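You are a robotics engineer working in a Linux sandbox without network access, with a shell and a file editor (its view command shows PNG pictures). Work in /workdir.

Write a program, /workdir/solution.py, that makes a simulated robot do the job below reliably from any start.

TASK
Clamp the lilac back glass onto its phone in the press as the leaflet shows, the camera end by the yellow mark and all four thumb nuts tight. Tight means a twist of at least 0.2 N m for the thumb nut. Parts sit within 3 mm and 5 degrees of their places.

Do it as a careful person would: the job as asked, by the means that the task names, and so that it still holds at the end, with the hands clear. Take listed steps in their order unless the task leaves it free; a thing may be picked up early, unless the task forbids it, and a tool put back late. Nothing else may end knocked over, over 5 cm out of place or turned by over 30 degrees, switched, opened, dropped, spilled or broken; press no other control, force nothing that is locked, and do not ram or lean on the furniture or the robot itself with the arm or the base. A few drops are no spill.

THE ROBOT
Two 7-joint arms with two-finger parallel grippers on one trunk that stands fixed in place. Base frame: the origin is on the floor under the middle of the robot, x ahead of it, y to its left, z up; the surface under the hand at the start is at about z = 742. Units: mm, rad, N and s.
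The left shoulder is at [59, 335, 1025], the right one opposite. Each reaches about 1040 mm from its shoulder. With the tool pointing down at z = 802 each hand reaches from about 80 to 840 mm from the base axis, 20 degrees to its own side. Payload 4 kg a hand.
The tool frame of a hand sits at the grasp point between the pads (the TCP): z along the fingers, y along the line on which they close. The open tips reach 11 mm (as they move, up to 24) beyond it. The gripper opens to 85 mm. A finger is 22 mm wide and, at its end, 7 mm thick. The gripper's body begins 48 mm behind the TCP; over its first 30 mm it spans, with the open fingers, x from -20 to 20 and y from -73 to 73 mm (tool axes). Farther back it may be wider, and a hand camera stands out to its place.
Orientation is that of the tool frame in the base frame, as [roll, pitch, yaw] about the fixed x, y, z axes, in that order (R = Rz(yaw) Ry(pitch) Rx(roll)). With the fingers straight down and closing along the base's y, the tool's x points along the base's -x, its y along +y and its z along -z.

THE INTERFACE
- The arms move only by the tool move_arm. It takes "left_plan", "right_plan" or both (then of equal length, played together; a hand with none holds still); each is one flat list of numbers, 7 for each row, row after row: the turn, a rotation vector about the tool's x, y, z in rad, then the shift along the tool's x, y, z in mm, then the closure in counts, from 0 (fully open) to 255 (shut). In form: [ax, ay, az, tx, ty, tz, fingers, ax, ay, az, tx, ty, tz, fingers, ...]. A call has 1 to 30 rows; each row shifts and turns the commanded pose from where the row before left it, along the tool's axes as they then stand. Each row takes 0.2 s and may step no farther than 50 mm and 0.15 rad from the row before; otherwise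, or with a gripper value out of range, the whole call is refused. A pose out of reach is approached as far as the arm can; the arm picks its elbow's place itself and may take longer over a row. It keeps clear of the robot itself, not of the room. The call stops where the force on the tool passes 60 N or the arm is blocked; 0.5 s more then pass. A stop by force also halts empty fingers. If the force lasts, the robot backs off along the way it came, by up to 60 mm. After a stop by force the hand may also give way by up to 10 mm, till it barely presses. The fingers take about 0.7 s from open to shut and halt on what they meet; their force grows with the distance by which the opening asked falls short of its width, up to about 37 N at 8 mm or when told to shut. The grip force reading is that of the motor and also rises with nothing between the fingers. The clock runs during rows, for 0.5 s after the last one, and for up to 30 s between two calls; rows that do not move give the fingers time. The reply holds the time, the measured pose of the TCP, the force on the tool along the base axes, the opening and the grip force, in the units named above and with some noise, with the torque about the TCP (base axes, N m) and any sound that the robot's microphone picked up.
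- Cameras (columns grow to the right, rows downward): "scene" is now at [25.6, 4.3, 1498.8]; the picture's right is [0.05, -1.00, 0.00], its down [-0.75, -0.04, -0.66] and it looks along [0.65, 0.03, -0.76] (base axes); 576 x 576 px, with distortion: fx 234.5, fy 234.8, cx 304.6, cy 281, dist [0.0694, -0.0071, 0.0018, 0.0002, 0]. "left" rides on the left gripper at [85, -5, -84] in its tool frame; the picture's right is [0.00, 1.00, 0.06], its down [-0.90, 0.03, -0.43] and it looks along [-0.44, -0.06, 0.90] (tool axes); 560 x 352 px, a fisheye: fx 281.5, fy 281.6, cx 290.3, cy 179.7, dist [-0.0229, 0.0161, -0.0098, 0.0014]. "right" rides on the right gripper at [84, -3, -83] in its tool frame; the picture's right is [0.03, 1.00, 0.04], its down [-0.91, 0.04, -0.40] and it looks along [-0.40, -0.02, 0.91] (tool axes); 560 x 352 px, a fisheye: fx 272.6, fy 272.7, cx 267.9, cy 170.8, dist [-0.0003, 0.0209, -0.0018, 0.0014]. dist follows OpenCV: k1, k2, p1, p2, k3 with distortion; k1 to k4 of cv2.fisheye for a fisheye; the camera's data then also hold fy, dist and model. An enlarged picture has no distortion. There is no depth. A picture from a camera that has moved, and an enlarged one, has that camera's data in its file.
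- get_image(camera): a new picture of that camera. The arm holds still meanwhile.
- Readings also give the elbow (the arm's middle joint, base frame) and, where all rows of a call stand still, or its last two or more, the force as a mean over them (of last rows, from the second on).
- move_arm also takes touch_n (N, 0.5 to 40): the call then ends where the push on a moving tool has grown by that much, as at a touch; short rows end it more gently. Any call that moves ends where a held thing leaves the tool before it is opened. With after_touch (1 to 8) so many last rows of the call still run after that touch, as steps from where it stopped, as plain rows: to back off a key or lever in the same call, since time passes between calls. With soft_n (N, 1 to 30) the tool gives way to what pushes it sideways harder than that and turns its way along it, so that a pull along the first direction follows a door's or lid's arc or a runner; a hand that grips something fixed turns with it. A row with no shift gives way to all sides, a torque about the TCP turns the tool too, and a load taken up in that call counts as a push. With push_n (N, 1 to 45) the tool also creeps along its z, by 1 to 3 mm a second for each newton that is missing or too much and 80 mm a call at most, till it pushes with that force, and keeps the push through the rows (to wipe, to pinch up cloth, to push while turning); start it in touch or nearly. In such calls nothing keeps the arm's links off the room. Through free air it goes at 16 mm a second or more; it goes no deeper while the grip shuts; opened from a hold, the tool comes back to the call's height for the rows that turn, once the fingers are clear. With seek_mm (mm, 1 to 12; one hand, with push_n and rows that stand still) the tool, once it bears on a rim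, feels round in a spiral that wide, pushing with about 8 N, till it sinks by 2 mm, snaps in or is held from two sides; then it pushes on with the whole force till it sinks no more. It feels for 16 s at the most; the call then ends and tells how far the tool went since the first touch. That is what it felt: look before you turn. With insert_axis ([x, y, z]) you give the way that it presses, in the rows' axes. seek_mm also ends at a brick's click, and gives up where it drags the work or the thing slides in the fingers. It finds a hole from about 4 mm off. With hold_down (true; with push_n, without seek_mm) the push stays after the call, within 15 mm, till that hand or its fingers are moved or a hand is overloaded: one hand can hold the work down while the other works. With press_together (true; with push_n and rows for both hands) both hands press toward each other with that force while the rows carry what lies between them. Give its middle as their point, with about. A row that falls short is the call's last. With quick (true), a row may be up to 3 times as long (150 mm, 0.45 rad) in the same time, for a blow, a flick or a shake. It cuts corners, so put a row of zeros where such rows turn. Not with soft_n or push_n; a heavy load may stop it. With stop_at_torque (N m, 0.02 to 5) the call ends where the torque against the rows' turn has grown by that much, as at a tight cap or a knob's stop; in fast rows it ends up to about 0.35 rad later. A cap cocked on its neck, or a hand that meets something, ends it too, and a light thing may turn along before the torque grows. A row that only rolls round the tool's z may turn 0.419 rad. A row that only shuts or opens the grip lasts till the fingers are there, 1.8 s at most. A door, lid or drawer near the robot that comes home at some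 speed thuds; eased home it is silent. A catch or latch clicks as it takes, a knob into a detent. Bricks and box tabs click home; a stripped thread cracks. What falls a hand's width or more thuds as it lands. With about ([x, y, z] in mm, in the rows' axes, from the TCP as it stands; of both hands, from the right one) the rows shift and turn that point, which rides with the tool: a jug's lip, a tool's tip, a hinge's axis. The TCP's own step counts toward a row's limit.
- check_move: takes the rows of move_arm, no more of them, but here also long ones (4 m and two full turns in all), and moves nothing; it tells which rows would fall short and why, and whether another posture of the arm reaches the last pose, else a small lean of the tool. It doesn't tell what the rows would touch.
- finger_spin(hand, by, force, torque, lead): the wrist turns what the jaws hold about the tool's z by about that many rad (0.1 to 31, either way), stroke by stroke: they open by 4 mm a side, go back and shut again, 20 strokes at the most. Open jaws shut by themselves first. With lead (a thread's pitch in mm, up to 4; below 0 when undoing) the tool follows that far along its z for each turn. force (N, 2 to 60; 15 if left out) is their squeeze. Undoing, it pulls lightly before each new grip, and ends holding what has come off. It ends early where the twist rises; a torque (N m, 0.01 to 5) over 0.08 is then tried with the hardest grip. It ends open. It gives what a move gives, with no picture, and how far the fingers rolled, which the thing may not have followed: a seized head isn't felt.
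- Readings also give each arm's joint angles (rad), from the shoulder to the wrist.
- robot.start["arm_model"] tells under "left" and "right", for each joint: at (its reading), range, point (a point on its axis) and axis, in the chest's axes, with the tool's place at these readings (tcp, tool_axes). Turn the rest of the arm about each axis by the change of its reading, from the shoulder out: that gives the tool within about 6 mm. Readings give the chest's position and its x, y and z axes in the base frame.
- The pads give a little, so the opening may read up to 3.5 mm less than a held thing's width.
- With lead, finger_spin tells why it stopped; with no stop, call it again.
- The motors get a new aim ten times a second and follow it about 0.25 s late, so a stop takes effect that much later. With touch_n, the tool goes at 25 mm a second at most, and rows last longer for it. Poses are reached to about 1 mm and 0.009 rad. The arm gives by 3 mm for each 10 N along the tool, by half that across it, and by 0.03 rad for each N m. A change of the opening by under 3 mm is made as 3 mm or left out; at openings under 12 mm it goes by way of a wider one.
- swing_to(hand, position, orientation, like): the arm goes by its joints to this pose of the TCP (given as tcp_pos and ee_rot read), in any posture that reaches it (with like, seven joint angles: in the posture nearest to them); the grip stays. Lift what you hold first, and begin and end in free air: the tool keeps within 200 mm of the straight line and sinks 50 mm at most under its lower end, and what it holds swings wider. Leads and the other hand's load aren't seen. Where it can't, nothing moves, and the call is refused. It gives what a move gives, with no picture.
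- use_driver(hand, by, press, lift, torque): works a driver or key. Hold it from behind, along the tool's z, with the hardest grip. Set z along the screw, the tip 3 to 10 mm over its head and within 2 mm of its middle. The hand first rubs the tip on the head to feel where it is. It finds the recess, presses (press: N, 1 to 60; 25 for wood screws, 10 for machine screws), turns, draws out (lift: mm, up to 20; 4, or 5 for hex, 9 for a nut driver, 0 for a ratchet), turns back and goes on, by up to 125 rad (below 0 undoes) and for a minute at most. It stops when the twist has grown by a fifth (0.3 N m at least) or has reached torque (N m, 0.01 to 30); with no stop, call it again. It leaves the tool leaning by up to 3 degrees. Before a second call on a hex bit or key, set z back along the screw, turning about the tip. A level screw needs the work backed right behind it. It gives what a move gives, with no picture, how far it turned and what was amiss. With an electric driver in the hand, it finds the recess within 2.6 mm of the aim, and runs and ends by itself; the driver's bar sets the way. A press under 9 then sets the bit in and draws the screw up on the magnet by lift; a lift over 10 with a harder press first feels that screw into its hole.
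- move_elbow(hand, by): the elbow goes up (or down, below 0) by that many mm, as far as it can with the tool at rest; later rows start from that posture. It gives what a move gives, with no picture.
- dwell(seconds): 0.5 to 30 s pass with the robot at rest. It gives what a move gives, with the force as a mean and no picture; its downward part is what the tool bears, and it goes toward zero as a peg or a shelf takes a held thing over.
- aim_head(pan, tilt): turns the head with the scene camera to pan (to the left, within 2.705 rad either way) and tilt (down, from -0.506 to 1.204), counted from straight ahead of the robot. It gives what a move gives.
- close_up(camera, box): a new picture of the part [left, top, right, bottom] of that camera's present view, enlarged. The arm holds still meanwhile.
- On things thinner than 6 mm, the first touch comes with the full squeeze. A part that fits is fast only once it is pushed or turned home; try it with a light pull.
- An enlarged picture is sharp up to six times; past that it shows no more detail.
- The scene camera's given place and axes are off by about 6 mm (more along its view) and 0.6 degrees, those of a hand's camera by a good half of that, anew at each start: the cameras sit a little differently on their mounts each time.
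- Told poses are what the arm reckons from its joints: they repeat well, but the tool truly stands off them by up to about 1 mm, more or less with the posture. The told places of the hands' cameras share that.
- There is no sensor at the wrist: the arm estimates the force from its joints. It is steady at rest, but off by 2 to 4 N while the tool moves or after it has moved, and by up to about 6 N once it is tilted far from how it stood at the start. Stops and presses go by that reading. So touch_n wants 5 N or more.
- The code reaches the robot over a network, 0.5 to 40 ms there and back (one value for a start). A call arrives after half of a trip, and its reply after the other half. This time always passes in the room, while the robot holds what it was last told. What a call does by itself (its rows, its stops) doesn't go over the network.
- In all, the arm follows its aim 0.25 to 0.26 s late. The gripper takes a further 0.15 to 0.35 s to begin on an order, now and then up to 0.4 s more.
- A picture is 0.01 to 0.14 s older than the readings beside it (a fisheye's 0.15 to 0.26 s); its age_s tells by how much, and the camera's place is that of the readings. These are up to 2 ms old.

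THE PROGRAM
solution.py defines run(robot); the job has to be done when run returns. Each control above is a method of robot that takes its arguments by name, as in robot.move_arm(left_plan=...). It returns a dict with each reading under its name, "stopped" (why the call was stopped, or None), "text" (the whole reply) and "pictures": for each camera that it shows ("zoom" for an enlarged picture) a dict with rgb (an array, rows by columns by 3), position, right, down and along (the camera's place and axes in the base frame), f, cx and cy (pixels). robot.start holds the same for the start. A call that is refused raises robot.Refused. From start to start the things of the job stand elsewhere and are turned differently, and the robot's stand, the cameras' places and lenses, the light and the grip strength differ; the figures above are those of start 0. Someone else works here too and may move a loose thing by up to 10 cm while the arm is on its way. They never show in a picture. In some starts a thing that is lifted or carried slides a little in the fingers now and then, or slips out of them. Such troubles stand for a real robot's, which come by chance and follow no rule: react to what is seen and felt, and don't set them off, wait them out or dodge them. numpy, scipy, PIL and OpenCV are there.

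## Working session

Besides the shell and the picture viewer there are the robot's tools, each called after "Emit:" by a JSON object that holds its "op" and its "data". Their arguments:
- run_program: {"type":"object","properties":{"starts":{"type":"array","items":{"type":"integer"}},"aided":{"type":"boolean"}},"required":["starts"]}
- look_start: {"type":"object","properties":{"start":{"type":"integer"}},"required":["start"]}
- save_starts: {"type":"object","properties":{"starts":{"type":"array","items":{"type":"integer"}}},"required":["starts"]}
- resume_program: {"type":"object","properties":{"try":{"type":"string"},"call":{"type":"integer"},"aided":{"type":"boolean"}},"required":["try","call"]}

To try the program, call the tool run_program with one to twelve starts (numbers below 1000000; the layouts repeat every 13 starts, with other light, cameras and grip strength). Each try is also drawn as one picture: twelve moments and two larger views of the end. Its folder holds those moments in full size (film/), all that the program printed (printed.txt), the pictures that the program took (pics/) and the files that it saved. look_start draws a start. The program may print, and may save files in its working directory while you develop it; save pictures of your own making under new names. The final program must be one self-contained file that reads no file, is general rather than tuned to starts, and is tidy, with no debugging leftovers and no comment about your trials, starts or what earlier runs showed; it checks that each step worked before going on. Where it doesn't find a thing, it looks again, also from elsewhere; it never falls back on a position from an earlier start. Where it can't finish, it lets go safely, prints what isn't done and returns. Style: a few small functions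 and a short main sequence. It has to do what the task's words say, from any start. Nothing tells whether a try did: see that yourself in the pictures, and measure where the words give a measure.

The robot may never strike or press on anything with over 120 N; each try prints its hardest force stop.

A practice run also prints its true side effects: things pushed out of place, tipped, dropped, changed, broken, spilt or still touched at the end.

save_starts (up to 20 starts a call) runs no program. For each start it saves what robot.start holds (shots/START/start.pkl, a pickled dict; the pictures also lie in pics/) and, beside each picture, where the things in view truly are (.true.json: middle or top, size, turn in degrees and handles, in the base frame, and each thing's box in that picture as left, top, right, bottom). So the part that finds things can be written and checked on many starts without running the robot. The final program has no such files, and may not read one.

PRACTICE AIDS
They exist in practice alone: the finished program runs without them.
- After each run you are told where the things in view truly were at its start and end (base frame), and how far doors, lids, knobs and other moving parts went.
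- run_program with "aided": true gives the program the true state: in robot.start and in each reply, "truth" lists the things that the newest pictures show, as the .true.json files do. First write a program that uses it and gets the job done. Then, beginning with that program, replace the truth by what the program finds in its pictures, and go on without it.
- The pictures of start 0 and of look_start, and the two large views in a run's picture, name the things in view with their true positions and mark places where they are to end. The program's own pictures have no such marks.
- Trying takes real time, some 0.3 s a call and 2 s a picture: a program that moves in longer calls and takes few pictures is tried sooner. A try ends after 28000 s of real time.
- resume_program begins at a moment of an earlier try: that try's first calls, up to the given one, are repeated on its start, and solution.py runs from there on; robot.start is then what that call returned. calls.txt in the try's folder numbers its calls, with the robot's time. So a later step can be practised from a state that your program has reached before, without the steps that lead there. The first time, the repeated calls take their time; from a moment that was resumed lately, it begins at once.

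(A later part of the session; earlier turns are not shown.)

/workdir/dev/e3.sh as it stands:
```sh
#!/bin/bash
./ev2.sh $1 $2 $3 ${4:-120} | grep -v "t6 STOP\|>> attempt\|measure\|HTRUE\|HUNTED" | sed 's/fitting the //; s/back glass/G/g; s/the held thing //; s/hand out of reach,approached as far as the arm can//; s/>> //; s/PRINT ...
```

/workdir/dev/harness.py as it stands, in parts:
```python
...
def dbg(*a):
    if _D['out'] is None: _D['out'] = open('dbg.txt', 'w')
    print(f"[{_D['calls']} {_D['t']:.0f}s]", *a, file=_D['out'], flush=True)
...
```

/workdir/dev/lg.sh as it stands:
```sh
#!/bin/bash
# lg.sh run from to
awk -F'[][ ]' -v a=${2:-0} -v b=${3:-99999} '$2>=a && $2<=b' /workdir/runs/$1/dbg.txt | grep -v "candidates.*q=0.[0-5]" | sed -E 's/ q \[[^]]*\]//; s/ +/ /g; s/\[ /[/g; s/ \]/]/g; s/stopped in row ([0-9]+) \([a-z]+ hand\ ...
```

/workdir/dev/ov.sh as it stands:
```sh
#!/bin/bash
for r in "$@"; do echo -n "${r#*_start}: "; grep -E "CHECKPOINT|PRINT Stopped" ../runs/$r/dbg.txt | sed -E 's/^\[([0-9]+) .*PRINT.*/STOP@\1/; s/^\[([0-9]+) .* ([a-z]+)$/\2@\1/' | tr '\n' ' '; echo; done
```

```bash
cd /workdir/dev; cat p7_*.py; cat harness.py; cat e19.py; cat ev2.sh
```

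```text
# ---------------------------------------------------------------- putting in

def measure_grip(hand):
    """Sees how the held part sits in the fingers."""
    kind, pose = hand.load.kind, hand.pose @ hand.load.pose
    view = hand.look(apply(pose, [0, 0, kind.size[2] / 2]), 0.6 * kind.size[0] + 14)
    spread = (4, 4, 2, 2, 2, 2 * bool(kind.period))
    near, far = refine(kind, pose, view, spread), refine(kind, pose, view, spread, WIDE)
    pose, score = far if far[1] > near[1] + 0.1 else near
    if score < 0.6 or not hand.holds(hand.load):
        raise Retry("it has slid in the fingers")
    hand.load.pose = inv(hand.pose) @ pose
    if lean(hand.load.pose) > LEAN_LIMIT + 5:
        raise Retry("it has tipped in the fingers")


def measure_press(job, hand, seat):
    """Corrects the pose of the press by its outline, and then by the stud that a held spacer or nut goes on."""
    kind = hand.load.kind
    view = hand.look(apply(hand.pose, [35, 0, 70]), 110, [body(kind, hand.pose @ hand.load.pose, 1)])
    if not track_press(job, view):
        raise Retry("the press isn't where it was")
    top = apply(job.press, (*seat[:2, 3], STUD_TOP))
    if kind in (SPACER, NUT) and view.sees(top):
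        job.press = shift(*find_stud(hand.look(top, 20), top) - top) @ job.press


def way_in(load, seat):
    """Poses of a part, from its seat, on its way in. A flat part dips one end between the stops first."""
    entry = (END_PIN_TOP if load.kind is STOP else BED + STOP.size[2] if load.kind in FLAT else STUD_TOP) - seat[2, 3]
    if load.kind not in FLAT:
        return [shift(z=entry + 3), shift(z=-1)]
    dip, end = min(3.0, entry - 0.5), np.sign(load.pose[0, 0]) * load.kind.size[0] / 2
    slant = shift(end) @ turn(y=np.degrees((dip + 1.3 - TIPS[load.kind]) / (2 * end))) @ shift(-end)
    back, forth = shift(-2 * np.sign(end)), shift(0.5 * np.sign(end), 0, entry - dip)
    return [shift(z=entry + 3) @ back @ slant, shift(z=entry - dip) @ back @ slant, forth @ slant, forth, shift(z=-0.7)]


def sink(hand, height):
    """Goes straight down to this height, and on after each touch for as long as it gains. Gives what is left."""
    last = np.inf
    while height + 1.5 < hand.pose[2, 3] < last - 1:
        last = hand.pose[2, 3]
        hand.move(shift(z=height - hand.aim[2, 3]) @ hand.aim, step=1.5, rest=1, touch_n=13)
    return hand.pose[2, 3] - height


def lower_in(job, hand, seat):
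    """Carries the held part to the press, lines it up with its seat by sight and lowers it. Tells whether it went in."""
    load = hand.load
    seat = inv(job.press) @ easiest(hand, load, job.press @ seat)
    way, above = way_in(load, seat), shift(z=STUD_TOP + 9 - seat[2, 3])

    def tool(offset):
        return job.press @ seat @ offset @ inv(load.pose)

    carry(job, hand, shift(*apply(turn(z=yaw_of(tool(above))), (-22, 0, 0))) @ tool(above))
    measure_grip(hand)
    measure_press(job, hand, seat)
    hand.go(tool(above), tool(way[0]), step=20)
    measure_grip(hand)
    hand.go(tool(way[0]))
    bottom = tool(way[-1])[2, 3]
    hand.move(*map(tool, way[1:]), step=1.5, rest=1, touch_n=13)
    if load.kind not in FLAT and hand.pose[2, 3] > bottom + 3.5:
        hand.move(hand.aim, rest=2, push_n=8, seek_mm=3, insert_axis=(-hand.aim[2, :3]).tolist())
    short = sink(hand, bottom)
    measure_grip(hand)
    return short < 3.5 - min(0, TIPS[load.kind] + 2)


def seen_in_place(job, hand, kind, seat):
    """Looks at a seat from above. Gives the pose of the part that sits there, or None."""
    pose = job.press @ seat
    yaw = yaw_of(hand.aim) if apart(hand.aim, pose) < 10 else hand.outward(pose[:, 3])
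    job.use(hand).travel(tool_pose(pose[:3, 3] + [0, 0, 85], yaw), job.floor(), step=25)
    view = hand.look(apply(pose, [0, 0, kind.size[2]]), 0.6 * kind.size[0] + 14, job.stack(job.press, seat[2, 3]))
    seen, score = best_fit(kind, pose, view, (3, 3, 1, 1, 1, 2 * bool(kind.period)), WIDE[2:])
    off = inv(pose) @ seen
    near = norm(off[:2, 3]) < (2.5 if kind in FLAT else 3.5) and abs(off[2, 3]) < 3
    level = lean(off) < 2.5 and (kind not in (GLASS, WINDOW_PAD) or abs(rotvec(off)[1]) < 0.65)
    return seen if near and level and score > (SURE if kind in FLAT else 0.55) and colour_fits(kind, seen, view) else None


def inspect(job, hand, kind, seat):
    seen = seen_in_place(job, hand, kind, seat)
    if seen is None:
        raise Retry("it doesn't sit in its place")
    return seen


def install(job, kind, seat):
    """Fits a part. After a mishap it first looks whether the part has dropped into its seat, or where else."""
    if job.mishap is None or seen_in_place(job, job.busy, kind, seat) is None:
        if job.mishap is not None:
            survey(job, job.mishap)
            if not any(thing.kind is kind and kind.large for thing in job.loose):
                hunt(job, kind, job.mishap)
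        if hand := pick(job, kind, seat):
            if not any(lower_in(job, hand, seat) for _ in range(2)):
                raise Retry("it doesn't go down into its seat")
            hand.open(hand.load.width + 8)
            hand.load = None
        inspect(job, job.busy, kind, seat)
    job.fitted.append(Thing(kind, seat))


# ---------------------------------------------------------------- the nuts

LOOSE_TURNS, STROKE = 4, 2.5        # the turns for which a nut surely runs free, and the rad of each stroke after them
FIRM_TWIST, TEST_TWIST = 0.35, 0.23


def straddle(job, nut):
    """Looks for a nut on its stud and brings the open fingers of the nearer hand down round it."""
    hand = job.nearest_hand((job.press @ nut.pose)[:, 3])
    place = np.r_[inspect(job, hand, NUT, nut.pose)[:2, 3], hand.table + nut.pose[2, 3] + TIPS[NUT]]
    hand.open(NUT.size[0] + 11)
    hand.travel(tips_at(place, hand.outward(place) + np.degrees(STROKE) / 2, NUT.size[0]), job.floor(), step=20)
    return hand


def screw(hand, nut, by, **how):
    """Turns the nut between the fingers down its thread. Tells whether it held against the torque asked for."""
    reply = hand.spin(by, lead=1, **how)
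    nut.pose = shift(z=max(-max(0.1, reply["fingers rolled"] / (2 * np.pi)), NUT_HOME - nut.pose[2, 3])) @ nut.pose
    return "torque asked" in (reply["stopped"] or "")


def start_nut(job):
    """Runs the newest nut most of the way down."""
    nut = job.fitted[-1]
    hand = straddle(job, nut)
    while (turns := LOOSE_TURNS - NUT_START + nut.pose[2, 3]) > 0.1:
        screw(hand, nut, 2 * np.pi * turns)


def wrench(job, nut):
    """Turns a nut on by one firm stroke, and then tests whether it is tight."""
    hand = straddle(job, nut)
    firm = screw(hand, nut, STROKE, torque=FIRM_TWIST, force=60)
    return firm or screw(hand, nut, STROKE / 4, torque=TEST_TWIST, force=60)


def tighten(job):
    """Tightens the nuts crosswise and bit by bit, so that the plate stays level, and then goes over them all again."""
    for _ in range(2):
        slack = job.fitted[-4:]
        for _ in range(10):
            slack = [nut for nut in slack if not wrench(job, nut)]
    if slack:
        raise GiveUp("the nuts don't come tight")




# ======== DEV HARNESS
import pickle as _pk, time as _tm, sys as _sys, traceback as _tb
np.set_printoptions(suppress=True, linewidth=170, precision=1)
_D = dict(calls=0, pics=0, t=0, log=[], truth=None, out=None)
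def six(p): return np.r_[p[:3, 3], Rotation.from_matrix(p[:3, :3]).as_euler('xyz', degrees=True)]
def kname(k): return k.name + str(k.period) * k.toppled
def dbg(*a):
    if _D['out'] is None: _D['out'] = open('dbg.txt', 'w')
    print(f"[{_D['calls']} {_D['t']:.0f}s]", *a, file=_D['out'], flush=True)
class Proxy:
    def __init__(s, r): s.r = r; s.start = r.start; s.Refused = r.Refused
    def __getattr__(s, n):
        if n.startswith('__'): raise AttributeError(n)
        def call(**k):
            r = _D['hook'](s.r, n, k) if _D.get('hook') else getattr(s.r, n)(**k); _D['calls'] += 1; _D['t'] = r.get('t', _D['t']); _D['last'] = r
            if r.get('pictures'): _D['pics'] += 1
            if r.get('truth') and r.get('pictures'): _D['truth'] = r['truth']
            if n not in ('close_up', 'get_image'):
                side = k.get('hand') or ('left' if 'left_plan' in k else 'right')
                extra = [l for l in r['text'].split('\n') if not l.startswith(('left_', 'right_', 'chest', 't:', 'head', 'left joints', 'right joints'))]
                dbg('  .', n[:4], side[0], np.array(r[side + '_tcp_pos']), np.degrees(r[side + '_ee_rot']), 'w', r[side + '_grip_width'], r[side + '_gripper_force'], 'F', r[side + '_force'], 'Tz', r[side + '_torque'][2], 'q', np.array(r[side + '_joint angles'])[[2, 4, 5, 6]], {a: b for a, b in k.items() if 'plan' not in a} or '', *extra)
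            return r
        return call
_look, _refine = Hand.look, refine
def look(self, *a, **k):
    v = _look(self, *a, **k); v.n = _D['pics']; v.truth = _D['truth']; v.tool = self.pose; v.side = self.side; v.opening = self.opening
    _D['log'].append(('view', v.n, {a: b for a, b in v.__dict__.items() if a != 'rgb'})); return v
Hand.look = look
def refine(kind, guess, view, spread, *a, **k):
    p, q = _refine(kind, guess, view, spread, *a, **k); by = [f.name for f in _tb.extract_stack(limit=5)[:-1] if f.name not in ('best_fit', '<listcomp>')][-1]
    _D['log'].append(('fit', view.n, dict(kind=kname(kind), guess=guess, pose=p, q=q, spread=spread, by=by, boxes=list(view.boxes))))
    T = [t for t in view.truth or [] if all(w in t['name'] for w in kind.name.split())]
    T = min(T, key=lambda t: norm(np.array(t['centre'][:2]) - p[:2, 3])) if T else None
    (q > .55 or by != 'candidates') and dbg(f'fit#{view.n}', by, kname(kind), six(p), f'q={q:.2f}', 'd', six(inv(guess) @ p), *(('true', T['centre'][:2], T['foot_top_z'][0], T['yaw'], T['tilt']) if T else ()))
    return p, q
_find_stud = find_stud
def find_stud(view, top):
    p = _find_stud(view, top); dbg(f'stud#{view.n}', p, 'd', p - top); _D['log'].append(('stud', view.n, dict(top=top, seen=p))); return p
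_print = print
def print(*a, **k):
    _print(*a, **k)
    if 'file' not in k: dbg('PRINT', *a)
def checkpoint(job, name):
    dbg('CHECKPOINT', name)
    class P(_pk.Pickler):
        def persistent_id(s, o):
            if isinstance(o, Proxy): return 'robot'
            if isinstance(o, Kind): return kname(o)
            if isinstance(o, type) and o.__name__ in ('Hand', 'Job', 'Thing', 'Load'): return o.__name__
    with open(f"ck{_D['calls']}.pkl", 'wb') as f: P(f).dump(job)
def restore(robot, path):
    class U(_pk.Unpickler):
        def persistent_load(s, i):
            return robot if i == 'robot' else globals().get(i) or [k for k in globals().values() if isinstance(k, Kind) and kname(k) == i][0]
    return U(open(path, 'rb')).load()
def traced(name):
    fn = globals()[name]
    def w(job, *a, **k):
        _D['job'] = job; t = _tm.process_time()
        dbg('>>', name, *[f'{kname(x.kind)} {six(x.pose)}' if isinstance(x, Thing) else x.name if isinstance(x, Kind) else x for x in a if isinstance(x, (Thing, str, Kind))])
        r = fn(job, *a, **k)
        if name == 'attempt': checkpoint(job, a[0])
        if name == 'hunt':
            dbg('HUNTED', f'{_tm.process_time() - t:.0f}s', *[f'{kname(x.kind)} {six(x.pose)}' for x in job.loose if x.kind.name == a[0].name])
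            dbg('HTRUE', *[(x['centre'][:2], x['foot_top_z'][0], x['yaw'], x['tilt']) for x in _D['truth'] or [] if all(w in x['name'].split() for w in a[0].name.split())])
        return r
    globals()[name] = w
for _n in 'attempt hunt confirm slide drag set_down lower_in haul find_press'.split(): traced(_n)
_run = globals().get('run')
def run(robot):
    _D['t0'] = _tm.time()
    try: dev(Proxy(robot))
    except Exception: print(_tb.format_exc()[-130:]); dbg(_tb.format_exc())
    finally: _pk.dump(_D['log'], open('log.pkl', 'wb')); print('real', round(_tm.time() - _D['t0']))
def tru(robot, name, near=None, cam='scene'):
    T = [t for t in robot.get_image(camera=cam)['truth'] if name in t['name']]
    t = min(T, key=lambda t: norm(np.array(t['centre'][:2]) - near[:2])) if near is not None else T[0]
    dbg('TRUE', t['name'], t['centre'], t['foot_top_z'], t['yaw'], t['tilt'], {k: v for k, v in t.items() if k not in ('name', 'centre', 'foot_top_z', 'yaw', 'tilt', 'size', 'box')})
    return upright((*t['centre'][:2], t['foot_top_z'][0]), t['yaw'])
def resume(robot, run, call, upto=None):
    d = f'/workdir/runs/{run}'; job = restore(robot, f'{d}/ck{call}.pkl'); _D['job'] = job
    done = [int(l[1:].split()[0]) for l in open(d + '/dbg.txt') if 'CHECKPOINT' in l].index(call) + 1
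    for step in list(steps())[done:][:upto]: attempt(job, *step)
    return job
import random as _rnd
_carry=carry
def carry(job,hand,goal):
    k=hand.load.kind.name;late=0
    if _sys._getframe(1).f_code.co_name=='lower_in' and _D['todo'].get(k,0)>0:
        _D['todo'][k]-=1;late=_rnd.random()<LATE
        if not late: _D['drop']=_rnd.random()**POW
    _carry(job,hand,goal)
    if late: _D['drop']=.01+.6*_rnd.random()
def _hook(r,n,k):
    if _tm.time()-_D['t0']>5000: raise RuntimeError('dev time cap')
    if n=='move_arm' and _D.get('drop'):
        key=[a for a in k if 'plan' in a][0];rows=np.reshape(k[key],(-1,7)).copy();i=max(0,int(_D['drop']*(len(rows)-1))-2);_D['drop']=None
        dbg('DROP at row',i,'of',len(rows));c=rows[0,6];rows[i:,6]-=30;rows=rows[:i+4];r.move_arm(**{key:rows.ravel().tolist()});rep=dict(r.move_arm(**{key:[0]*6+[c]}));_D['calls']+=1;rep['stopped']='the held thing left the tool';return rep
    return getattr(r,n)(**k)
def dev(robot):
    _rnd.seed(str(robot.start['left_tcp_pos'])+SEED);_D['hook']=_hook;_D['todo']={k.name:n for k,n in TODO}
    global steps
    S=[s for s in steps() if s[1] not in (tighten,put_press_back)][:UPTO];steps=lambda:S
    _run(robot)
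SEED,UPTO,LATE,POW='d',20,.25,.9
TODO=[(STOP,2),(PLATE,1),(SPACER,3),(NUT,3)]
_pr=print
def print(*a,**k):
    if 'file' in k: _print(*a,**k)
    elif 'slipped' in str(a[0]): dbg('PRINT',*a)
    else: _pr(*[str(x)[:70] for x in a],**k)
#!/bin/bash
./lg.sh $1 $2 $3 400 | grep -E "PRINT|>>|measure_grip|HUNTED|HTRUE|STOP[0-9]|reach" | grep -v "find_press\|lower_in\|>> hunt" | sed -E 's/ d \[[^]]*\]//; s/ [0-9]+s\]/]/; s/\.0([],) ])/\1/g; s/ F \[.*Tz [-0-9.]+//; s/; the commanded.*//' | awk '{k=$1 $2 $3} k!=p{print} {p=k}' | cut -c1-${4:-150}
```

```bash
cd /workdir/dev; ./e3.sh 037_start14 0 9999 130 | head -60; echo; ./lg.sh 037_start14 0 9999 200 | grep -n "met something" | head
```

```text
[3] haul
[70] confirm end stop [673.1 -172.1 744. 0. 0. 5.5]
[83] end stop: it slipped out of the fingers
[94] confirm end stop180 [469.8 131.9 803.3 -2.9 9.4 158.7]
[96] confirm end stop180 [473.1 132.1 791.9 -19.6 -4.5 -1.8]
[102] end stop: it isn't between the fingers
[116] confirm end stop [468.8 135.2 798.3 -12.2 23. 82.9]
[119] confirm end stop [454.4 147.9 776. -23.7 -0.6 70.6]
[123] confirm end stop [449.3 149.3 759.1 -0.5 0.6 70.4]
[127] end stop: the right hand met something on its way
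[139] confirm end stop180 [462.8 135.8 802.1 -3.9 12.1 158.5]
[141] confirm end stop180 [449.3 129.8 781.8 13.9 -3.2 164.3]
[146] confirm end stop180 [461.1 161.5 774.8 -10.9 -5.3 156.1]
[152] confirm end stop [449.4 149.8 759.7 -0.3 -0.2 70.8]
[160] set_down
[166] confirm end stop180 [471.5 132.5 793.6 -20.5 -5.9 -2.7]
[172] confirm end stop180 [432. 142.8 745.1 1. -22.3 160.5]
[176] confirm end stop [580.6 61.2 743.2 0. 0. 88.6]
[190] end stop: it slipped out of the fingers
[201] confirm end stop [452.3 114.8 757.5 -0.1 0.7 21.1]
[224] confirm end stop180 [471.6 115.3 781.5 -24.4 -4. 105.]
[229] confirm end stop180 [432.8 120.6 736.5 -5. -27. 111.8]
[236] confirm end stop [766.2 215.8 744.5 0. 0. 8.4]
[237] l [753.2 211.4 848.] [-179.8 -4. 7.3] w 85.3 0.1 left : row 9 (row 9: join
[238] l [754.4 211.1 847.2] [-179.8 -4.1 7.3] w 85.3 0 left : row 1 (row 1: join
[239] l [755. 212.5 846.] [-179.9 -4.1 7.3] w 85.3 0.1 left : row 1 (row 1: join
[239] end stop: the left arm falls short
[249] confirm end stop [763.9 216.5 741.6 6.5 4.2 9.]
[250] l [754.1 199.5 879.1] [-175.7 -4.3 2.1] w 85.3 0 left : row 3 (row 3: join
[250] end stop: the left arm falls short
[261] confirm end stop [765.9 215.8 744.9 8.3 -1. 8.1]
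[262] l [753. 196.5 867.] [-173.7 -6.2 3.4] w 85.3 0.1 left : row 4 (row 4: join
[262] end stop: the left arm falls short
[272] confirm end stop180 [781.5 207.6 789.7 -24.7 -8.3 95.9]
[273] l [744. 171.5 930.9] [-173.6 1.8 -27.4] w 85.3 0.2 left : row 4 (row 4: jo
[273] end stop: the left arm falls short
[285] confirm end stop180 [776.4 199.6 786.3 2.5 8.4 99.5]
[286] l [737.1 155.8 945.9] [-179.6 -3. -5.6] w 85.3 0.1 left : row 2 (row 2: jo
[286] end stop: the left arm falls short
[302] confirm end stop [765.7 214.6 744.7 0.2 1.1 8.7]
[303] l [753.5 196.7 866.] [-179.8 -3.4 3.6] w 85.3 0.1 left : row 4 (row 4: joi
[303] end stop: the left arm falls short
[314] confirm end stop180 [775.3 205.2 785.5 -2.7 9.3 97.3]
[315] l [732. 187.8 937.4] [179.6 -4.3 4.6] w 85.3 0.1 left : row 4 (row 4: join
[315] end stop: the left arm falls short
[326] confirm end stop [766.7 214.4 745.7 0.4 -1.1 8.]
[327] l [752.5 200.4 874.2] [-179.5 -2.5 1.9] w 85.3 0.1 left : row 3 (row 3: jo
[327] end stop: the left arm falls short
[339] confirm end stop180 [781.1 208.4 789.4 -24.6 -8.1 96.1]
[340] l [743.3 174. 931.4] [-173.9 1.9 -27.] w 85.3 0.1 left : row 4 (row 4: joi
[340] end stop: the left arm falls short
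[350] confirm end stop180 [777.1 200.1 787. -0.5 8.7 98.1]
[351] l [735.8 158.9 944.4] [-180. -2.5 -4.9] w 85.3 0.1 left : row 2 (row 2: jo
[351] end stop: the left arm falls short
[351] Stopped,as end stop failed again and again. Not done: fit
[353] real 4618

329:[127 366s] PRINT fitting the end stop: the right hand met something on its way
```

```bash
cd /workdir/dev; awk -F'[][ ]' '$2>=219 && $2<=262' /workdir/runs/037_start14/dbg.txt | grep -v "fit#" | sed -E 's/ +/ /g; s/ F \[.*Tz [-0-9.]+//' | cut -c1-330 | head -70
```

```text
[219 652s] . move r [475.9 138.5 788. ] [179.8 -0.5 -0.6] w 18.1 36.6 q [-0. 0. 1. -0.9] {'touch_n': 13}
[221 653s] . move r [476.9 139.1 786.4] [179.8 -0.5 -0.6] w 26.0 0.1 q [-0. 0. 1. -0.9] 
[222 655s] . move r [476.1 139. 844.7] [179.9 -0.1 -0.7] w 26.0 0.1 q [-0. 0. 1.2 -0.9] 
[223 656s] . move r [474.9 138.8 844.8] [179.9 -0.2 -0.7] w 26.0 0.0 q [-0. 0. 1.2 -0.9] 
[224 656s] CHECKPOINT fitting the end stop
[224 656s] >> attempt fitting the end stop end stop
[224 656s] >> confirm end stop180 [471.6 115.3 781.5 -24.4 -4. 105. ]
[225 660s] . move r [ 479.8 -399.2 988.1] [-179.9 -0.2 14.8] w 26.0 0.1 q [ 0. -0. 1.2 0.4] 
[226 663s] . move l [465. 105.7 878.9] [-176. -4.4 14.6] w 85.3 0.1 q [ 1.5 2.1 -1.4 -3.1] 
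[228 667s] . move l [ 498.2 67.8 1045.3] [180. 0. -28.] w 85.3 0.1 q [ 1.4 2.4 -1.7 -2.6] 
[229 667s] >> confirm end stop180 [432.8 120.6 736.5 -5. -27. 111.8]
[230 684s] . move l [480.4 400.5 990.2] [179.6 -0.1 -15.1] w 85.3 0.1 q [ 1.4 2.5 -1.4 -2. ] 
[231 688s] . move r [430.2 106. 830.9] [175.6 -7.3 110.2] w 26.0 0.0 q [-0.4 0.3 0.8 0.8] 
[232 690s] . move r [430.3 105.9 829.7] [175.6 -7.3 110.2] w 84.8 0.1 q [-0.4 0.3 0.8 0.8] 
[234 695s] . move r [ 479.7 -400.3 987.8] [180. -0.1 15. ] w 84.8 0.0 q [-0. 0. 1.2 0.4] 
[235 698s] . move l [ 458.6 72. 1045.8] [179.8 0. -29.7] w 85.3 0.0 q [ 1.5 2.4 -1.7 -2.6] 
[236 698s] >> confirm end stop [766.2 215.8 744.5 0. 0. 8.4]
[237 715s] . move l [753.2 211.4 848. ] [-179.8 -4. 7.3] w 85.3 0.1 q [ 1.7 1.6 -1.7 -3.1] left hand out of reach, approached as far as the arm can: row 9 (row 9: joint 7 at its end (1 is at the shoulder); short by 9.0 mm and 0.017 rad)
[238 716s] . move l [754.4 211.1 847.2] [-179.8 -4.1 7.3] w 85.3 0.0 q [ 1.7 1.6 -1.7 -3.1] left hand out of reach, approached as far as the arm can: row 1 (row 1: joint 7 at its end (1 is at the shoulder); short by 7.0 mm and 0.017 rad)
[239 717s] . move l [755. 212.5 846. ] [-179.9 -4.1 7.3] w 85.3 0.1 q [ 1.7 1.6 -1.7 -3.1] left hand out of reach, approached as far as the arm can: row 1 (row 1: joint 7 at its end (1 is at the shoulder); short by 6.0 mm and 0.017 rad)
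[239 717s] PRINT fitting the end stop: the left arm falls short
[240 717s] . move l [754.9 212.4 846.2] [-179.9 -4.1 7.3] w 85.3 0.1 q [ 1.7 1.6 -1.7 -3.1] 
[240 717s] >> find_press
[241 720s] . move l [ 491.1 20. 1024.9] [-179.9 0. -32.7] w 85.3 0.1 q [ 1.6 2.1 -1.8 -2.5] 
[242 721s] . move l [ 491.2 21.1 1024.7] [-179.9 0. -32.6] w 85.3 0.1 q [ 1.6 2.1 -1.8 -2.5] 
[244 725s] . move l [471.6 -6.1 844. ] [179.9 0.1 -39.2] w 85.3 0.0 q [ 1.5 2. -1.5 -2.3] 
[246 727s] . move l [ 716.7 189.7 1047.3] [179.7 -15.2 -10.1] w 85.3 0.1 q [ 1.5 1.9 -1.7 -2.7] 
[247 727s] >> hunt end stop
[248 743s] . move l [747. 189.5 951. ] [179.9 -5.2 -9.9] w 85.3 0.1 q [ 1.4 1.9 -1.8 -2.9] 
[249 743s] HUNTED 110s end stop [763.9 216.5 741.6 6.5 4.2 9. ] end stop180 [781. 215. 764.7 -29. -5.6 95.7]
[249 743s] HTRUE ([476.0, 138.0], 760.0, 89.0, 0) ([766.0, 214.0], 746.0, -82.0, 0)
[249 743s] >> confirm end stop [763.9 216.5 741.6 6.5 4.2 9. ]
[250 775s] . move l [754.1 199.5 879.1] [-175.7 -4.3 2.1] w 85.3 0.0 q [ 1.7 1.6 -1.8 -3.1] left hand out of reach, approached as far as the arm can: row 3 (row 3: joint 7 at its end (1 is at the shoulder); short by 33.0 mm and 0.105 rad)
[250 775s] PRINT fitting the end stop: the left arm falls short
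[251 776s] . move l [754.1 199.8 879.1] [-175.8 -4.3 2.1] w 85.3 0.1 q [ 1.7 1.6 -1.8 -3.1] 
[251 776s] >> find_press
[252 778s] . move l [ 490.3 22.9 1024.3] [179.8 -0.3 -33.1] w 85.3 0.1 q [ 1.6 2.2 -1.8 -2.5] 
[253 779s] . move l [ 490.8 20.9 1024.4] [179.9 -0.2 -33.1] w 85.3 0.0 q [ 1.6 2.2 -1.8 -2.5] 
[255 783s] . move l [471.4 -5.9 844.2] [-179.9 -0.2 -39.8] w 85.3 0.0 q [ 1.5 2. -1.5 -2.3] 
[257 786s] . move l [ 716.1 175. 1047.7] [179.9 -15.2 -11.4] w 85.3 0.2 q [ 1.5 1.9 -1.7 -2.7] 
[258 787s] . move l [ 715.9 176.6 1047.7] [180. -15.2 -10.9] w 85.3 0.1 q [ 1.5 1.9 -1.7 -2.7] 
[259 787s] >> hunt end stop
[260 800s] . move l [728.5 180.9 949.8] [179.9 -10.1 -10.9] w 85.3 0.1 q [ 1.5 1.9 -1.6 -2.7] 
[261 800s] HUNTED 106s end stop180 [749.9 212.3 745.5 14.4 -2. 100.6] end stop [765.9 215.8 744.9 8.3 -1. 8.1] end stop180 [781.2 213.2 772.7 -18.9 -7.7 97.2]
[261 800s] HTRUE ([476.0, 138.0], 760.0, 89.0, 0) ([766.0, 214.0], 746.0, -82.0, 0)
[261 800s] >> confirm end stop [765.9 215.8 744.9 8.3 -1. 8.1]
[262 832s] . move l [753. 196.5 867. ] [-173.7 -6.2 3.4] w 85.3 0.1 q [ 1.8 1.6 -1.7 -3.1] left hand out of reach, approached as far as the arm can: row 4 (row 4: joint 7 at its end (1 is at the shoulder); short by 25.0 mm and 0.087 rad)
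[262 832s] PRINT fitting the end stop: the left arm falls short
```

```bash
cd /workdir/dev; cat > q.sh <<'E'
#!/bin/bash
awk -F'[][ ]' -v a=$2 -v b=$3 '$2>=a && $2<=b' /workdir/runs/$1/dbg.txt | grep -v "fit#" | sed -E 's/ +/ /g; s/ F \[.*Tz [-0-9.]+//; s/\[ /[/g; s/ \]/]/g; s/hand out of reach, approached as far as the arm can//; s/ \. move / /' | cut -c1-${4:-200}
E
chmod +x q.sh; ./q.sh 037_start14 152 176 220; for s in 13 14 15 16 17 18 21 23; do echo == $s; grep -E " q \[" /workdir/runs/037_start$s/dbg.txt | sed -E 's/\[ +/[/g; s/ +/ /g' | awk '{for(i=1;i<=NF;i++) if($i=="q"){ if($(i+3)+0<0 && !s[$5]){print $1,$5,$(i+1),$(i+2),$(i+3),$(i+4); s[$5]=1} else if($(i+3)+0>0.1) s[$5]=0}}'; done
```

```text
[152 467s] >> confirm end stop [449.4 149.8 759.7 -0.3 -0.2 70.8]
[153 474s] r [479.8 -400.6 990.7] [179.9 -0.4 15.2] w 85.3 0.0 q [-0.1 0. 1.2 0.4] 
[154 477s] l [448.8 149.8 854.1] [-179.7 -0.1 -19.3] w 85.3 0.2 q [-0.2 0.2 0.8 -0.3] 
[156 479s] l [448.9 149.7 854.3] [-179.7 -0.1 -19.3] w 57.1 0.1 q [-0.2 0.2 0.8 -0.3] 
[157 480s] l [448.9 149.5 804.1] [-179.7 -0.1 -19.3] w 57.1 0.1 q [-0.2 0.2 0.6 -0.3] 
[158 481s] l [448.9 149.5 784.1] [-179.7 -0.1 -19.3] w 57.1 0.0 q [-0.2 0.2 0.6 -0.3] {'touch_n': 9}
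[159 482s] l [448.9 149.5 784.3] [-179.7 -0.1 -19.3] w 48.1 33.3 q [-0.2 0.2 0.6 -0.3] 
[160 484s] l [449.5 149.4 810.6] [-179.8 0.1 -19.3] w 48.1 33.6 q [-0.2 0.2 0.7 -0.3] 
[160 484s] >> set_down
[161 488s] l [578.8 60.2 785.] [-179.7 -0.1 -1.4] w 48.1 33.4 q [-0.1 0.1 0.9 -0.5] 
[162 489s] l [579.8 60.3 785.] [-179.7 -0.1 -1.4] w 48.1 33.8 q [-0.1 0.1 0.9 -0.5] 
[163 490s] l [579.8 60.3 785.1] [-179.7 -0.1 -1.4] w 48.1 33.5 q [-0.1 0.1 0.9 -0.5] 
[164 491s] l [580.4 60. 768.3] [-179.7 -0.1 -1.4] w 48.1 33.7 q [-0.1 0.1 0.9 -0.5] {'touch_n': 8}
[165 493s] l [580.2 60. 767.2] [-179.7 -0.1 -1.5] w 57.1 0.1 q [-0.1 0.1 0.9 -0.5] 
[166 494s] l [579.1 60.1 837.1] [-179.7 -0.2 -1.5] w 57.1 0.1 q [-0.1 0.1 1. -0.5] 
[166 494s] >> confirm end stop180 [471.5 132.5 793.6 -20.5 -5.9 -2.7]
[167 500s] l [433.7 166.2 874.1] [-157.4 24.6 -175.2] w 57.1 0.1 q [-0.9 2.4 0.2 0.5] 
[168 502s] l [433.7 166.2 874.1] [-157.4 24.6 -175.2] w 85.3 0.0 q [-0.9 2.4 0.2 0.5] 
[170 510s] l [500.7 86.1 1045.3] [179.9 0.3 -26.3] w 85.3 0.2 q [1.6 2.2 -1.8 -2.5] 
[171 512s] l [499.9 86. 1045.3] [179.9 0.3 -26.3] w 85.3 0.1 q [1.6 2.2 -1.8 -2.5] 
[172 512s] >> confirm end stop180 [432. 142.8 745.1 1. -22.3 160.5]
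[173 529s] l [491.7 123.8 816.2] [178.7 42.2 -20.] w 85.3 0.1 q [0.7 2.5 -2. -2.9] 
[175 533s] l [459.7 95.7 1045.] [179.8 0.2 -27.4] w 85.3 0.0 q [1.2 2.6 -1.5 -2.7] 
[176 533s] >> confirm end stop [580.6 61.2 743.2 0. 0. 88.6]
== 13
== 14
[170 l [1.6 2.2 -1.8 -2.5]
== 15
[1073 l [0.8 0.5 -0.5 1.2]
== 16
== 17
== 18
== 21
[454 r [-0.7 -0.2 -0.8 0.5]
== 23
```

```bash
cd /workdir/dev; ./e3.sh 037_start13 0 9999 130 | grep -v confirm | head -40;  grep -n "HTRUE" /workdir/runs/037_start13/dbg.txt | cut -c1-150 | head -8
```

```text
[3] haul
[78] end stop: it slipped out of the fingers
[105] end stop: it slipped out of the fingers
[134] set_down
[180] set_down
[205] slide plain pad [848.5 110. 743.8 0. 0. 77.8]
[219] slide plain pad [833. 111.4 742.2 0. 0. 79.8]
[246] l [471.1 82. 793.7] [179.9 0.2 -86.8] w 58.1 26.8 t13 STOP13 touch
[247] l [471.2 81.8 793.7] [179.9 0.2 -86.8] w 58.1 26.8 t13 STOP6 touch
[255] l [470.9 81.7 793.8] [180. 0.3 -87.2] w 58.1 26.7 t13 STOP14 touch
[256] l [470.9 81.5 793.8] [180. 0.3 -87.2] w 58.1 26.5 t13 STOP6 touch
[257] plain pad: it doesn't go down into its seat
[257] set_down
[335] slide windowed pad [852. 288.4 760.1 0. 0. -84.3]
[384] pressure plate: it slipped out of the fingers
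[384] set_down
[385] r [581.3 53.9 862.6] [179.7 -15.8 3.] w 19.2 0.1 STOP5 left the tool
[385] pressure plate: it slipped out of the fingers
[392] pressure plate: the left hand met something on its way
[398] pressure plate: the left hand met something on its way
[405] pressure plate: the left hand met something on its way
[409] pressure plate: the left hand met something on its way
[415] pressure plate: the left hand met something on its way
[421] pressure plate: the left hand met something on its way
[425] pressure plate: the left hand met something on its way
[432] pressure plate: the left hand met something on its way
[432] Stopped,as pressure plate failed again and again. Not don
[435] real 2320
192:[90 229s] HTRUE ([544.0, 213.0], 742.0, 157.0, 90) ([642.0, -199.0], 744.0, -131.0, 0)
322:[119 315s] HTRUE ([544.0, 213.0], 742.0, 157.0, 90) ([454.0, 79.0], 758.0, -167.0, 40)
```

```bash
cd /workdir/dev; awk -F'[][ ]' '$2>=378 && $2<=399' /workdir/runs/037_start13/dbg.txt | grep -v "candidates" | sed -E 's/ +/ /g; s/\[ /[/g; s/ q \[[^]]*\]//' | cut -c1-210; ./lg.sh 037_start13 238 258 200 | grep -v candidates
```

```text
[378 826s] . move r [814. -115.7 821.8] [179.8 -16.1 10.7] w 32.1 33.1 F [-0.3, -0.7, -4.0] Tz -0.25 
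[378 826s] >> lower_in
[379 831s] . move r [443.7 51.6 860. ] [179.9 -16.4 3.4] w 32.1 32.8 F [-0.2, -1.0, -3.8] Tz -0.13 
[380 832s] . move r [444.3 53. 861. ] [179.9 -16.4 3.4] w 32.1 32.6 F [0.3, -1.2, -4.1] Tz -0.1 
[381 832s] fit#90 measure_grip pressure plate [450.7 53.7 811.3 -0.5 -0.1 93.2] q=0.96 d [0.4 -0.1 -0.3 -0.4 0.1 -0. ] true [450.0, 54.0] 811.0 -87.0 1
[381 832s] fit#90 measure_grip pressure plate [450.8 53.7 811.3 -0.5 -0.1 93.2] q=0.96 d [0.4 -0.1 -0.3 -0.4 0.1 -0. ] true [450.0, 54.0] 811.0 -87.0 1
[382 832s] fit#91 track_press press base [472.7 54.9 742. 0. 0. 92.8] q=0.84 d [0.5 -0.5 0. 0. 0. -0.3] true [472.0, 55.0] 742.0 -87.0 0
[382 832s] DROP at row 0 of 5
[384 836s] . move r [466.8 54.7 855.5] [-179.9 -16. 3. ] w 29.2 32.4 F [-2.0, -2.0, 3.6] Tz -0.17 
[384 836s] PRINT fitting the pressure plate: it slipped out of the fingers
[384 836s] >> set_down
[385 838s] . move r [581.3 53.9 862.6] [179.7 -15.8 3. ] w 19.2 0.1 F [-1.5, -0.2, 1.1] Tz -0.1 stopped in row 5 (right hand): the held thing left the tool; the commanded pose is now the measured one
[385 838s] PRINT fitting the pressure plate: it slipped out of the fingers
[386 839s] . move r [581.1 53.8 862.4] [179.8 -15.8 3. ] w 19.2 0.1 F [-1.5, -0.1, 0.7] Tz -0.08 
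[387 839s] . move r [581.1 53.8 862.5] [179.8 -15.8 3. ] w 19.2 0.0 F [-1.4, -0.1, 0.7] Tz -0.07 
[387 839s] >> find_press
[388 843s] . move r [480.6 -399.1 989.2] [-179.9 0. 15.1] w 19.2 0.0 F [0.5, 0.1, 0.7] Tz -0.12 
[389 846s] . move l [502.2 31.5 1023.1] [179.8 -0.1 -34. ] w 65.9 0.1 F [-0.5, -2.0, -0.8] Tz 0.22 
[390 847s] . move l [502.2 31.6 1023.1] [179.8 -0.1 -34. ] w 84.8 0.1 F [-0.6, -2.0, -0.8] Tz 0.22 
[392 851s] . move l [480. 60. 884.5] [-177.2 -1.6 -33.3] w 84.8 0.0 F [-0.6, 9.0, 39.4] Tz 0.31 
[392 851s] PRINT fitting the pressure plate: the left hand met something on its way
[393 851s] . move l [479.9 59.8 884.6] [-177.2 -1.6 -33.3] w 85.3 0.0 F [-0.6, 8.7, 39.2] Tz 0.31 
[394 852s] . move l [479.9 59.7 884.6] [-177.2 -1.6 -33.3] w 85.3 0.1 F [-0.6, 8.6, 39.2] Tz 0.31 
[394 852s] >> find_press
[395 854s] . move l [502.2 31.3 1022.9] [179.8 -0.2 -34. ] w 84.8 0.2 F [0.2, -1.6, -0.4] Tz 0.09 
[396 854s] . move l [502.1 31.3 1022.9] [179.8 -0.1 -34. ] w 84.8 0.1 F [0.3, -1.6, -0.5] Tz 0.1 
[398 858s] . move l [479.9 60.2 884.2] [-177.2 -1.6 -33.3] w 84.8 0.1 F [0.0, 10.3, 38.0] Tz 0.32 
[398 858s] PRINT fitting the pressure plate: the left hand met something on its way
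[399 859s] . move l [479.8 60.1 884.2] [-177.2 -1.6 -33.3] w 84.8 0.1 F [0.0, 10.3, 37.9] Tz 0.32 
[238 607s] l [728.6 80.7 763.7] [180. 0. 55.4] w 58.1 26.6 F [-1.2,-1.8,2.4] Tz 0.08 
[239 608s] l [727.7 80.9 788.5] [-179.9 0.1 55.4] w 58.1 26.1 F [0.7,-1.4,-2.2] Tz -0.09 
[239 608s] >> lower_in
[240 613s] l [468.3 105.2 830.] [-179.9 0.3 -86.8] w 58.1 26.3 F [1.1,-2.5,-0.6] Tz 0.25 
[241 613s] fit#52 measure_grip plain pad [470. 77.3 809.9 0.2 0.2 -86.8] q=1.00 d [0.1 0.1 -1.7 0.2 0. 0.1] true [470.0,78.0] 810.0 93.0 0
[241 613s] fit#52 measure_grip plain pad [470. 77.3 809.9 0.2 0.2 -86.8] q=1.00 d [0.1 0.1 -1.7 0.2 0. 0.1] true [470.0,78.0] 810.0 93.0 0
[242 613s] fit#53 track_press press base [472.6 54.7 742.1 0. 0. 93.1] q=0.68 d [-0.8 -1.3 0. 0. 0. 0.1] true [472.0,55.0] 742.0 -87.0 0
[243 614s] l [470.5 83.5 801.2] [179.9 2.8 -86.8] w 58.1 26.3 F [1.1,-3.1,-1.9] Tz 0.07 
[244 614s] fit#54 measure_grip plain pad [471.9 56.7 780.1 -0.1 2.8 -86.8] q=1.00 d [-0.2 -0.2 0.1 -0. 0.1 0.] true [472.0,57.0] 777.0 93.0 3
[244 614s] fit#54 measure_grip plain pad [471.9 56.7 780.1 -0.1 2.8 -86.8] q=1.00 d [-0.2 -0.2 0.1 -0.1 0.1 0.] true [472.0,57.0] 777.0 93.0 3
[245 616s] l [471.5 83.6 800.9] [179.8 2.8 -86.8] w 58.1 26.5 F [0.7,-2.5,-2.3] Tz 0.05 
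[246 619s] l [471.1 82. 793.7] [179.9 0.2 -86.8] w 58.1 26.8 F [0.8,-1.5,-0.8] Tz 0.2 t13 STOP13 touch
[247 620s] l [471.2 81.8 793.7] [179.9 0.2 -86.8] w 58.1 26.8 F [-0.1,-1.9,-1.6] Tz 0.22 t13 STOP6 touch
[248 620s] fit#55 measure_grip plain pad [472.7 54.2 773.9 0.1 0.3 -86.8] q=1.00 d [-0. 0.1 0.1 0.1 0.1 -0.] true [473.0,54.0] 774.0 93.0 0
[248 620s] fit#55 measure_grip plain pad [472.7 54.2 773.9 0.1 0.3 -86.8] q=1.00 d [-0. 0.1 0.1 0.1 0.1 -0.] true [473.0,54.0] 774.0 93.0 0
[248 620s] >> lower_in
[249 622s] l [469.8 104.6 830.9] [-180. -0.3 -86.9] w 58.1 26.2 F [0.1,-1.4,-1.0] Tz 0.1 
[250 622s] fit#56 measure_grip plain pad [471.4 76.4 811.3 0. -0.3 -86.9] q=1.00 d [0.3 0.1 -0. -0.1 -0.1 -0.] true [471.0,77.0] 811.0 93.0 0
[250 622s] fit#56 measure_grip plain pad [471.4 76.4 811.3 0. -0.3 -86.9] q=1.00 d [0.3 0.1 -0. -0.1 -0.1 -0.] true [471.0,77.0] 811.0 93.0 0
[251 622s] fit#57 track_press press base [472.5 54.7 742.1 0. 0. 93.1] q=0.67 d [0.1 0.2 0. 0. 0. -0.] true [472.0,55.0] 742.0 -87.0 0
[252 624s] l [470.3 84.3 800.5] [179.9 2.2 -87.2] w 58.1 26.9 F [0.2,-2.5,-1.3] Tz 0.1 
[253 624s] fit#58 measure_grip plain pad [471.5 57.1 779.6 0.1 2.2 -87.2] q=1.00 d [-0.1 -0.2 -0.1 0.1 0. 0.] true [472.0,57.0] 778.0 92.0 2
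[253 624s] fit#58 measure_grip plain pad [471.5 57.1 779.6 0.1 2.2 -87.2] q=1.00 d [-0.1 -0.2 -0.1 0.1 0. 0.] true [472.0,57.0] 778.0 92.0 2
[254 625s] l [470.5 84.1 800.5] [179.9 2.7 -87.2] w 58.1 26.8 F [0.8,-1.2,-1.2] Tz 0.05 
[255 628s] l [470.9 81.7 793.8] [180. 0.3 -87.2] w 58.1 26.7 F [1.2,-1.4,-0.8] Tz 0.08 t13 STOP14 touch
[256 630s] l [470.9 81.5 793.8] [180. 0.3 -87.2] w 58.1 26.5 F [-0.9,-1.2,-0.2] Tz 0.08 t13 STOP6 touch
[257 630s] fit#59 measure_grip plain pad [472.3 53.6 773.9 0.1 0.4 -87.2] q=0.99 d [-0. 0.1 0.1 -0.1 0.1 -0.] true [472.0,54.0] 774.0 92.0 0
[257 630s] fit#59 measure_grip plain pad [472.3 53.6 773.9 0.1 0.4 -87.2] q=0.99 d [-0. 0.1 0.1 -0.1 0.1 -0.] true [472.0,54.0] 774.0 92.0 0
[257 630s] PRINT fitting the plain pad: it doesn't go down into its seat
[257 630s] >> set_down
[258 633s] l [598.3 68.8 778.3] [179.7 -0.3 -86.8] w 58.1 26.7 F [-1.1,-2.1,-0.7] Tz -0.24 
```

```bash
cd /workdir/dev; cat sv.py | head -30; ls /workdir/runs/037_start13/film; tail -5 /workdir/runs/037_start13/dbg.txt | cut -c1-200; grep "fit#9[2-9]" /workdir/runs/037_start13/dbg.txt | head -3
```

```text
"""sv.py cols scale crop RUN#n ...: best fit in each view"""
import sys; A=sys.argv[1:]; sys.argv=['x']; __name__='x'
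exec(open('/workdir/dev/rv.py').read())
ims=[];C={}
for a in A[3:]:
    r,n=a.split('#');n=int(n);r=r.replace('_','_start');views,fits=C.get(r) or C.setdefault(r,load(r))
    F=sorted([f for f in fits if f['n']==n],key=lambda f:-f['q'])[:1]
    if F: views[n].boxes=F[0]['boxes']
    ims.append(draw(views[n],[(KINDS[f['kind']],f['pose']) for f in F],int(A[2])))
mont(ims,'/workdir/view/m.png',int(A[0]),float(A[1]))
00_0s.png
01_30s.png
02_64s.png
03_99s.png
04_124s.png
05_195s.png
06_277s.png
07_373s.png
08_468s.png
09_613s.png
10_757s.png
11_906s.png
[432 901s] PRINT Stopped, as fitting the pressure plate failed again and again. Not don
[433 902s]   . move l [479.7  60.3 884.2] [-177.2   -1.5  -33.4] w 84.8 0.1 F [-1.2, 10.0, 37.6] Tz 0.27 q [-0.3  0.2  1.  -0.2] 
[434 902s]   . move l [479.7  60.3 884.2] [-177.2   -1.5  -33.4] w 84.8 0.0 F [-1.3, 10.0, 37.6] Tz 0.28 q [-0.3  0.2  1.  -0.2] 
[435 906s]   . move l [480.3 399.3 989.2] [179.8  -0.1 -15.3] w 84.8 0.1 F [1.2, -2.5, -0.7] Tz 0.02 q [-0.1  0.1  1.2  0.4] 
[435 906s] PRINT real 2320
[391 847s] fit#92 candidates press base [472.3  54.9 742.2   0.    0.   93.1] q=0.76 d [ 0.   0.4  0.2  0.   0.  -0.9] true [472.0, 55.0] 742.0 -87.0 0
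[397 854s] fit#93 candidates press base [472.2  54.9 742.2   0.    0.   93.1] q=0.76 d [-0.   0.1  0.1  0.   0.  -0.9] true [472.0, 55.0] 742.0 -87.0 0
[404 863s] fit#94 candidates press base [472.4  54.5 742.4   0.    0.   93. ] q=0.75 d [-0.4 -0.2  0.3  0.   0.  -0.9] true [472.0, 55.0] 742.0 -87.0 0
```

View /workdir/runs/037_start13/film/11_906s.png

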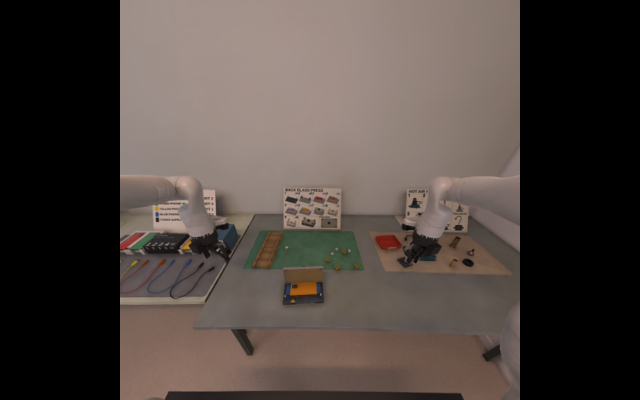

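```bash
cd /workdir/dev; for s in 15 16; do echo == $s; ./ev2.sh 037_start$s 0 9999 150 | grep -E "PRINT|set_down|HTRUE" | sed 's/fitting the //; s/PRINT //; s/>> //' | head -34; done
```

```text
== 15
[24] setting up the press: the press didn't follow the hands
[115] end stop: it slipped out of the fingers
[128] HTRUE ([459,106],765,95,180) ([776,-182],751,114,0)
[141] end stop: it slipped out of the fingers
[154] HTRUE ([464,116],765,102,180) ([776,-182],751,114,0)
[328] set_down
[349] pressure plate: it slipped out of the fingers
[349] set_down
[350] pressure plate: it slipped out of the fingers
[364] HTRUE ([465,84],781,-74,21)
[389] HTRUE ([465,84],781,-74,21)
[391] HTRUE ([465,84],781,-74,21)
[394] HTRUE ([465,84],781,-74,21)
[427] spacer: it slipped out of the fingers
[440] HTRUE ([623,-146],751,-97,0) ([696,-225],751,-93,0) ([728,-160],751,-88,0) ([743,-64],751,-85,0)
[445] spacer: the fingers met something beside it
[458] HTRUE ([415,570],9,-81,0) ([696,-225],751,-93,0) ([728,-160],751,-88,0) ([743,-64],751,-85,0)
[479] spacer: it slipped out of the fingers
[493] HTRUE ([415,570],9,-81,0) ([563,-151],749,-98,0) ([728,-160],751,-88,0) ([743,-64],751,-85,0)
[517] spacer: it slipped out of the fingers
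[529] HTRUE ([415,570],9,-81,0) ([548,160],749,5,180) ([728,-160],751,-88,0) ([743,-64],751,-85,0)
[663] HTRUE ([415,570],9,-81,0) ([494,163],793,44,180) ([537,9],793,-120,0) ([413,140],793,-47,0)
[671] spacer: it can't be taken as it lies
[683] HTRUE ([415,570],9,-81,0) ([494,163],793,44,180) ([537,9],793,-120,0) ([413,140],793,-47,0)
[718] spacer: it can't be taken as it lies
[729] HTRUE ([415,570],9,-81,0) ([494,163],793,44,180) ([537,9],793,-120,0) ([413,140],793,-47,0)
[763] HTRUE ([415,570],9,-81,0) ([494,163],793,44,180) ([537,9],793,-120,0) ([413,140],793,-47,0)
[797] spacer: it can't be taken as it lies
[810] HTRUE ([415,570],9,-81,0) ([494,163],793,44,180) ([537,9],793,-120,0) ([413,140],793,-47,0)
[821] set_down
[841] spacer: it can't be taken as it lies
[858] HTRUE ([415,570],9,-81,0) ([494,163],793,44,180) ([537,9],793,-120,0) ([413,140],793,-47,0)
[883] spacer: it can't be taken as it lies
[896] HTRUE ([415,570],9,-81,0) ([494,163],793,44,180) ([537,9],793,-120,0) ([413,140],793,-47,0)
== 16
[77] end stop: it slipped out of the fingers
[89] HTRUE ([559,99],743,-75,161) ([673,-86],745,-59,0)
[104] end stop: it slipped out of the fingers
[118] HTRUE ([385,101],743,18,180) ([673,-86],745,-59,0)
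[154] end stop: it isn't between the fingers
[168] HTRUE ([385,101],743,18,180) ([486,149],759,-98,0)
[315] pressure plate: it slipped out of the fingers
[359] spacer: it slipped out of the fingers
[370] HTRUE ([347,123],743,2,180) ([752,216],745,-73,0) ([626,-126],745,-78,0)
[393] spacer: it slipped out of the fingers
[405] HTRUE ([347,123],743,2,180) ([752,216],745,-73,0) ([529,118],788,-55,0)
[418] spacer: it slipped out of the fingers
[431] HTRUE ([347,123],743,2,180) ([752,216],745,-73,0) ([474,158],785,-41,90)
[443] set_down
[517] set_down
[594] thumb nut: it slipped out of the fingers
[605] HTRUE ([729,-226],745,-82,0) ([623,195],745,-75,0) ([743,-135],745,-114,0) ([404,176],743,120,180)
[615] thumb nut: it slipped out of the fingers
[628] HTRUE ([729,-226],745,-82,0) ([474,256],743,25,180) ([743,-135],745,-114,0) ([404,176],743,120,180)
[641] thumb nut: it slipped out of the fingers
[652] HTRUE ([729,-226],745,-82,0) ([474,256],743,25,180) ([587,71],743,-92,0) ([404,176],743,120,180)
[714] set_down
[737] set_down
[795] HTRUE ([504,-7],798,-71,0) ([528,151],798,50,0) ([445,163],798,-96,0) ([404,176],743,120,180)
[797] HTRUE ([504,-7],798,-71,0) ([528,151],798,50,0) ([445,163],798,-96,0) ([404,176],743,120,180)
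[826] HTRUE ([504,-7],798,-71,0) ([528,151],798,50,0) ([445,163],798,-96,0) ([404,176],743,120,180)
[858] HTRUE ([504,-7],798,-71,0) ([528,151],798,50,0) ([445,163],798,-96,0) ([404,176],743,120,180)
[889] HTRUE ([504,-7],798,-71,0) ([528,151],798,50,0) ([445,163],798,-96,0) ([404,176],743,120,180)
[920] HTRUE ([504,-7],798,-71,0) ([528,151],798,50,0) ([445,163],798,-96,0) ([404,176],743,120,180)
[950] HTRUE ([504,-7],798,-71,0) ([528,151],798,50,0) ([445,163],798,-96,0) ([404,176],743,120,180)
[978] HTRUE ([504,-7],798,-71,0) ([528,151],798,50,0) ([445,163],798,-96,0) ([404,176],743,120,180)
[1009] HTRUE ([504,-7],798,-71,0) ([528,151],798,50,0) ([445,163],798,-96,0) ([404,176],743,120,180)
[1012] thumb nut: it can't be taken as it lies
[1024] HTRUE ([504,-7],798,-71,0) ([528,151],798,50,0) ([445,163],798,-96,0) ([404,176],743,120,180)
```

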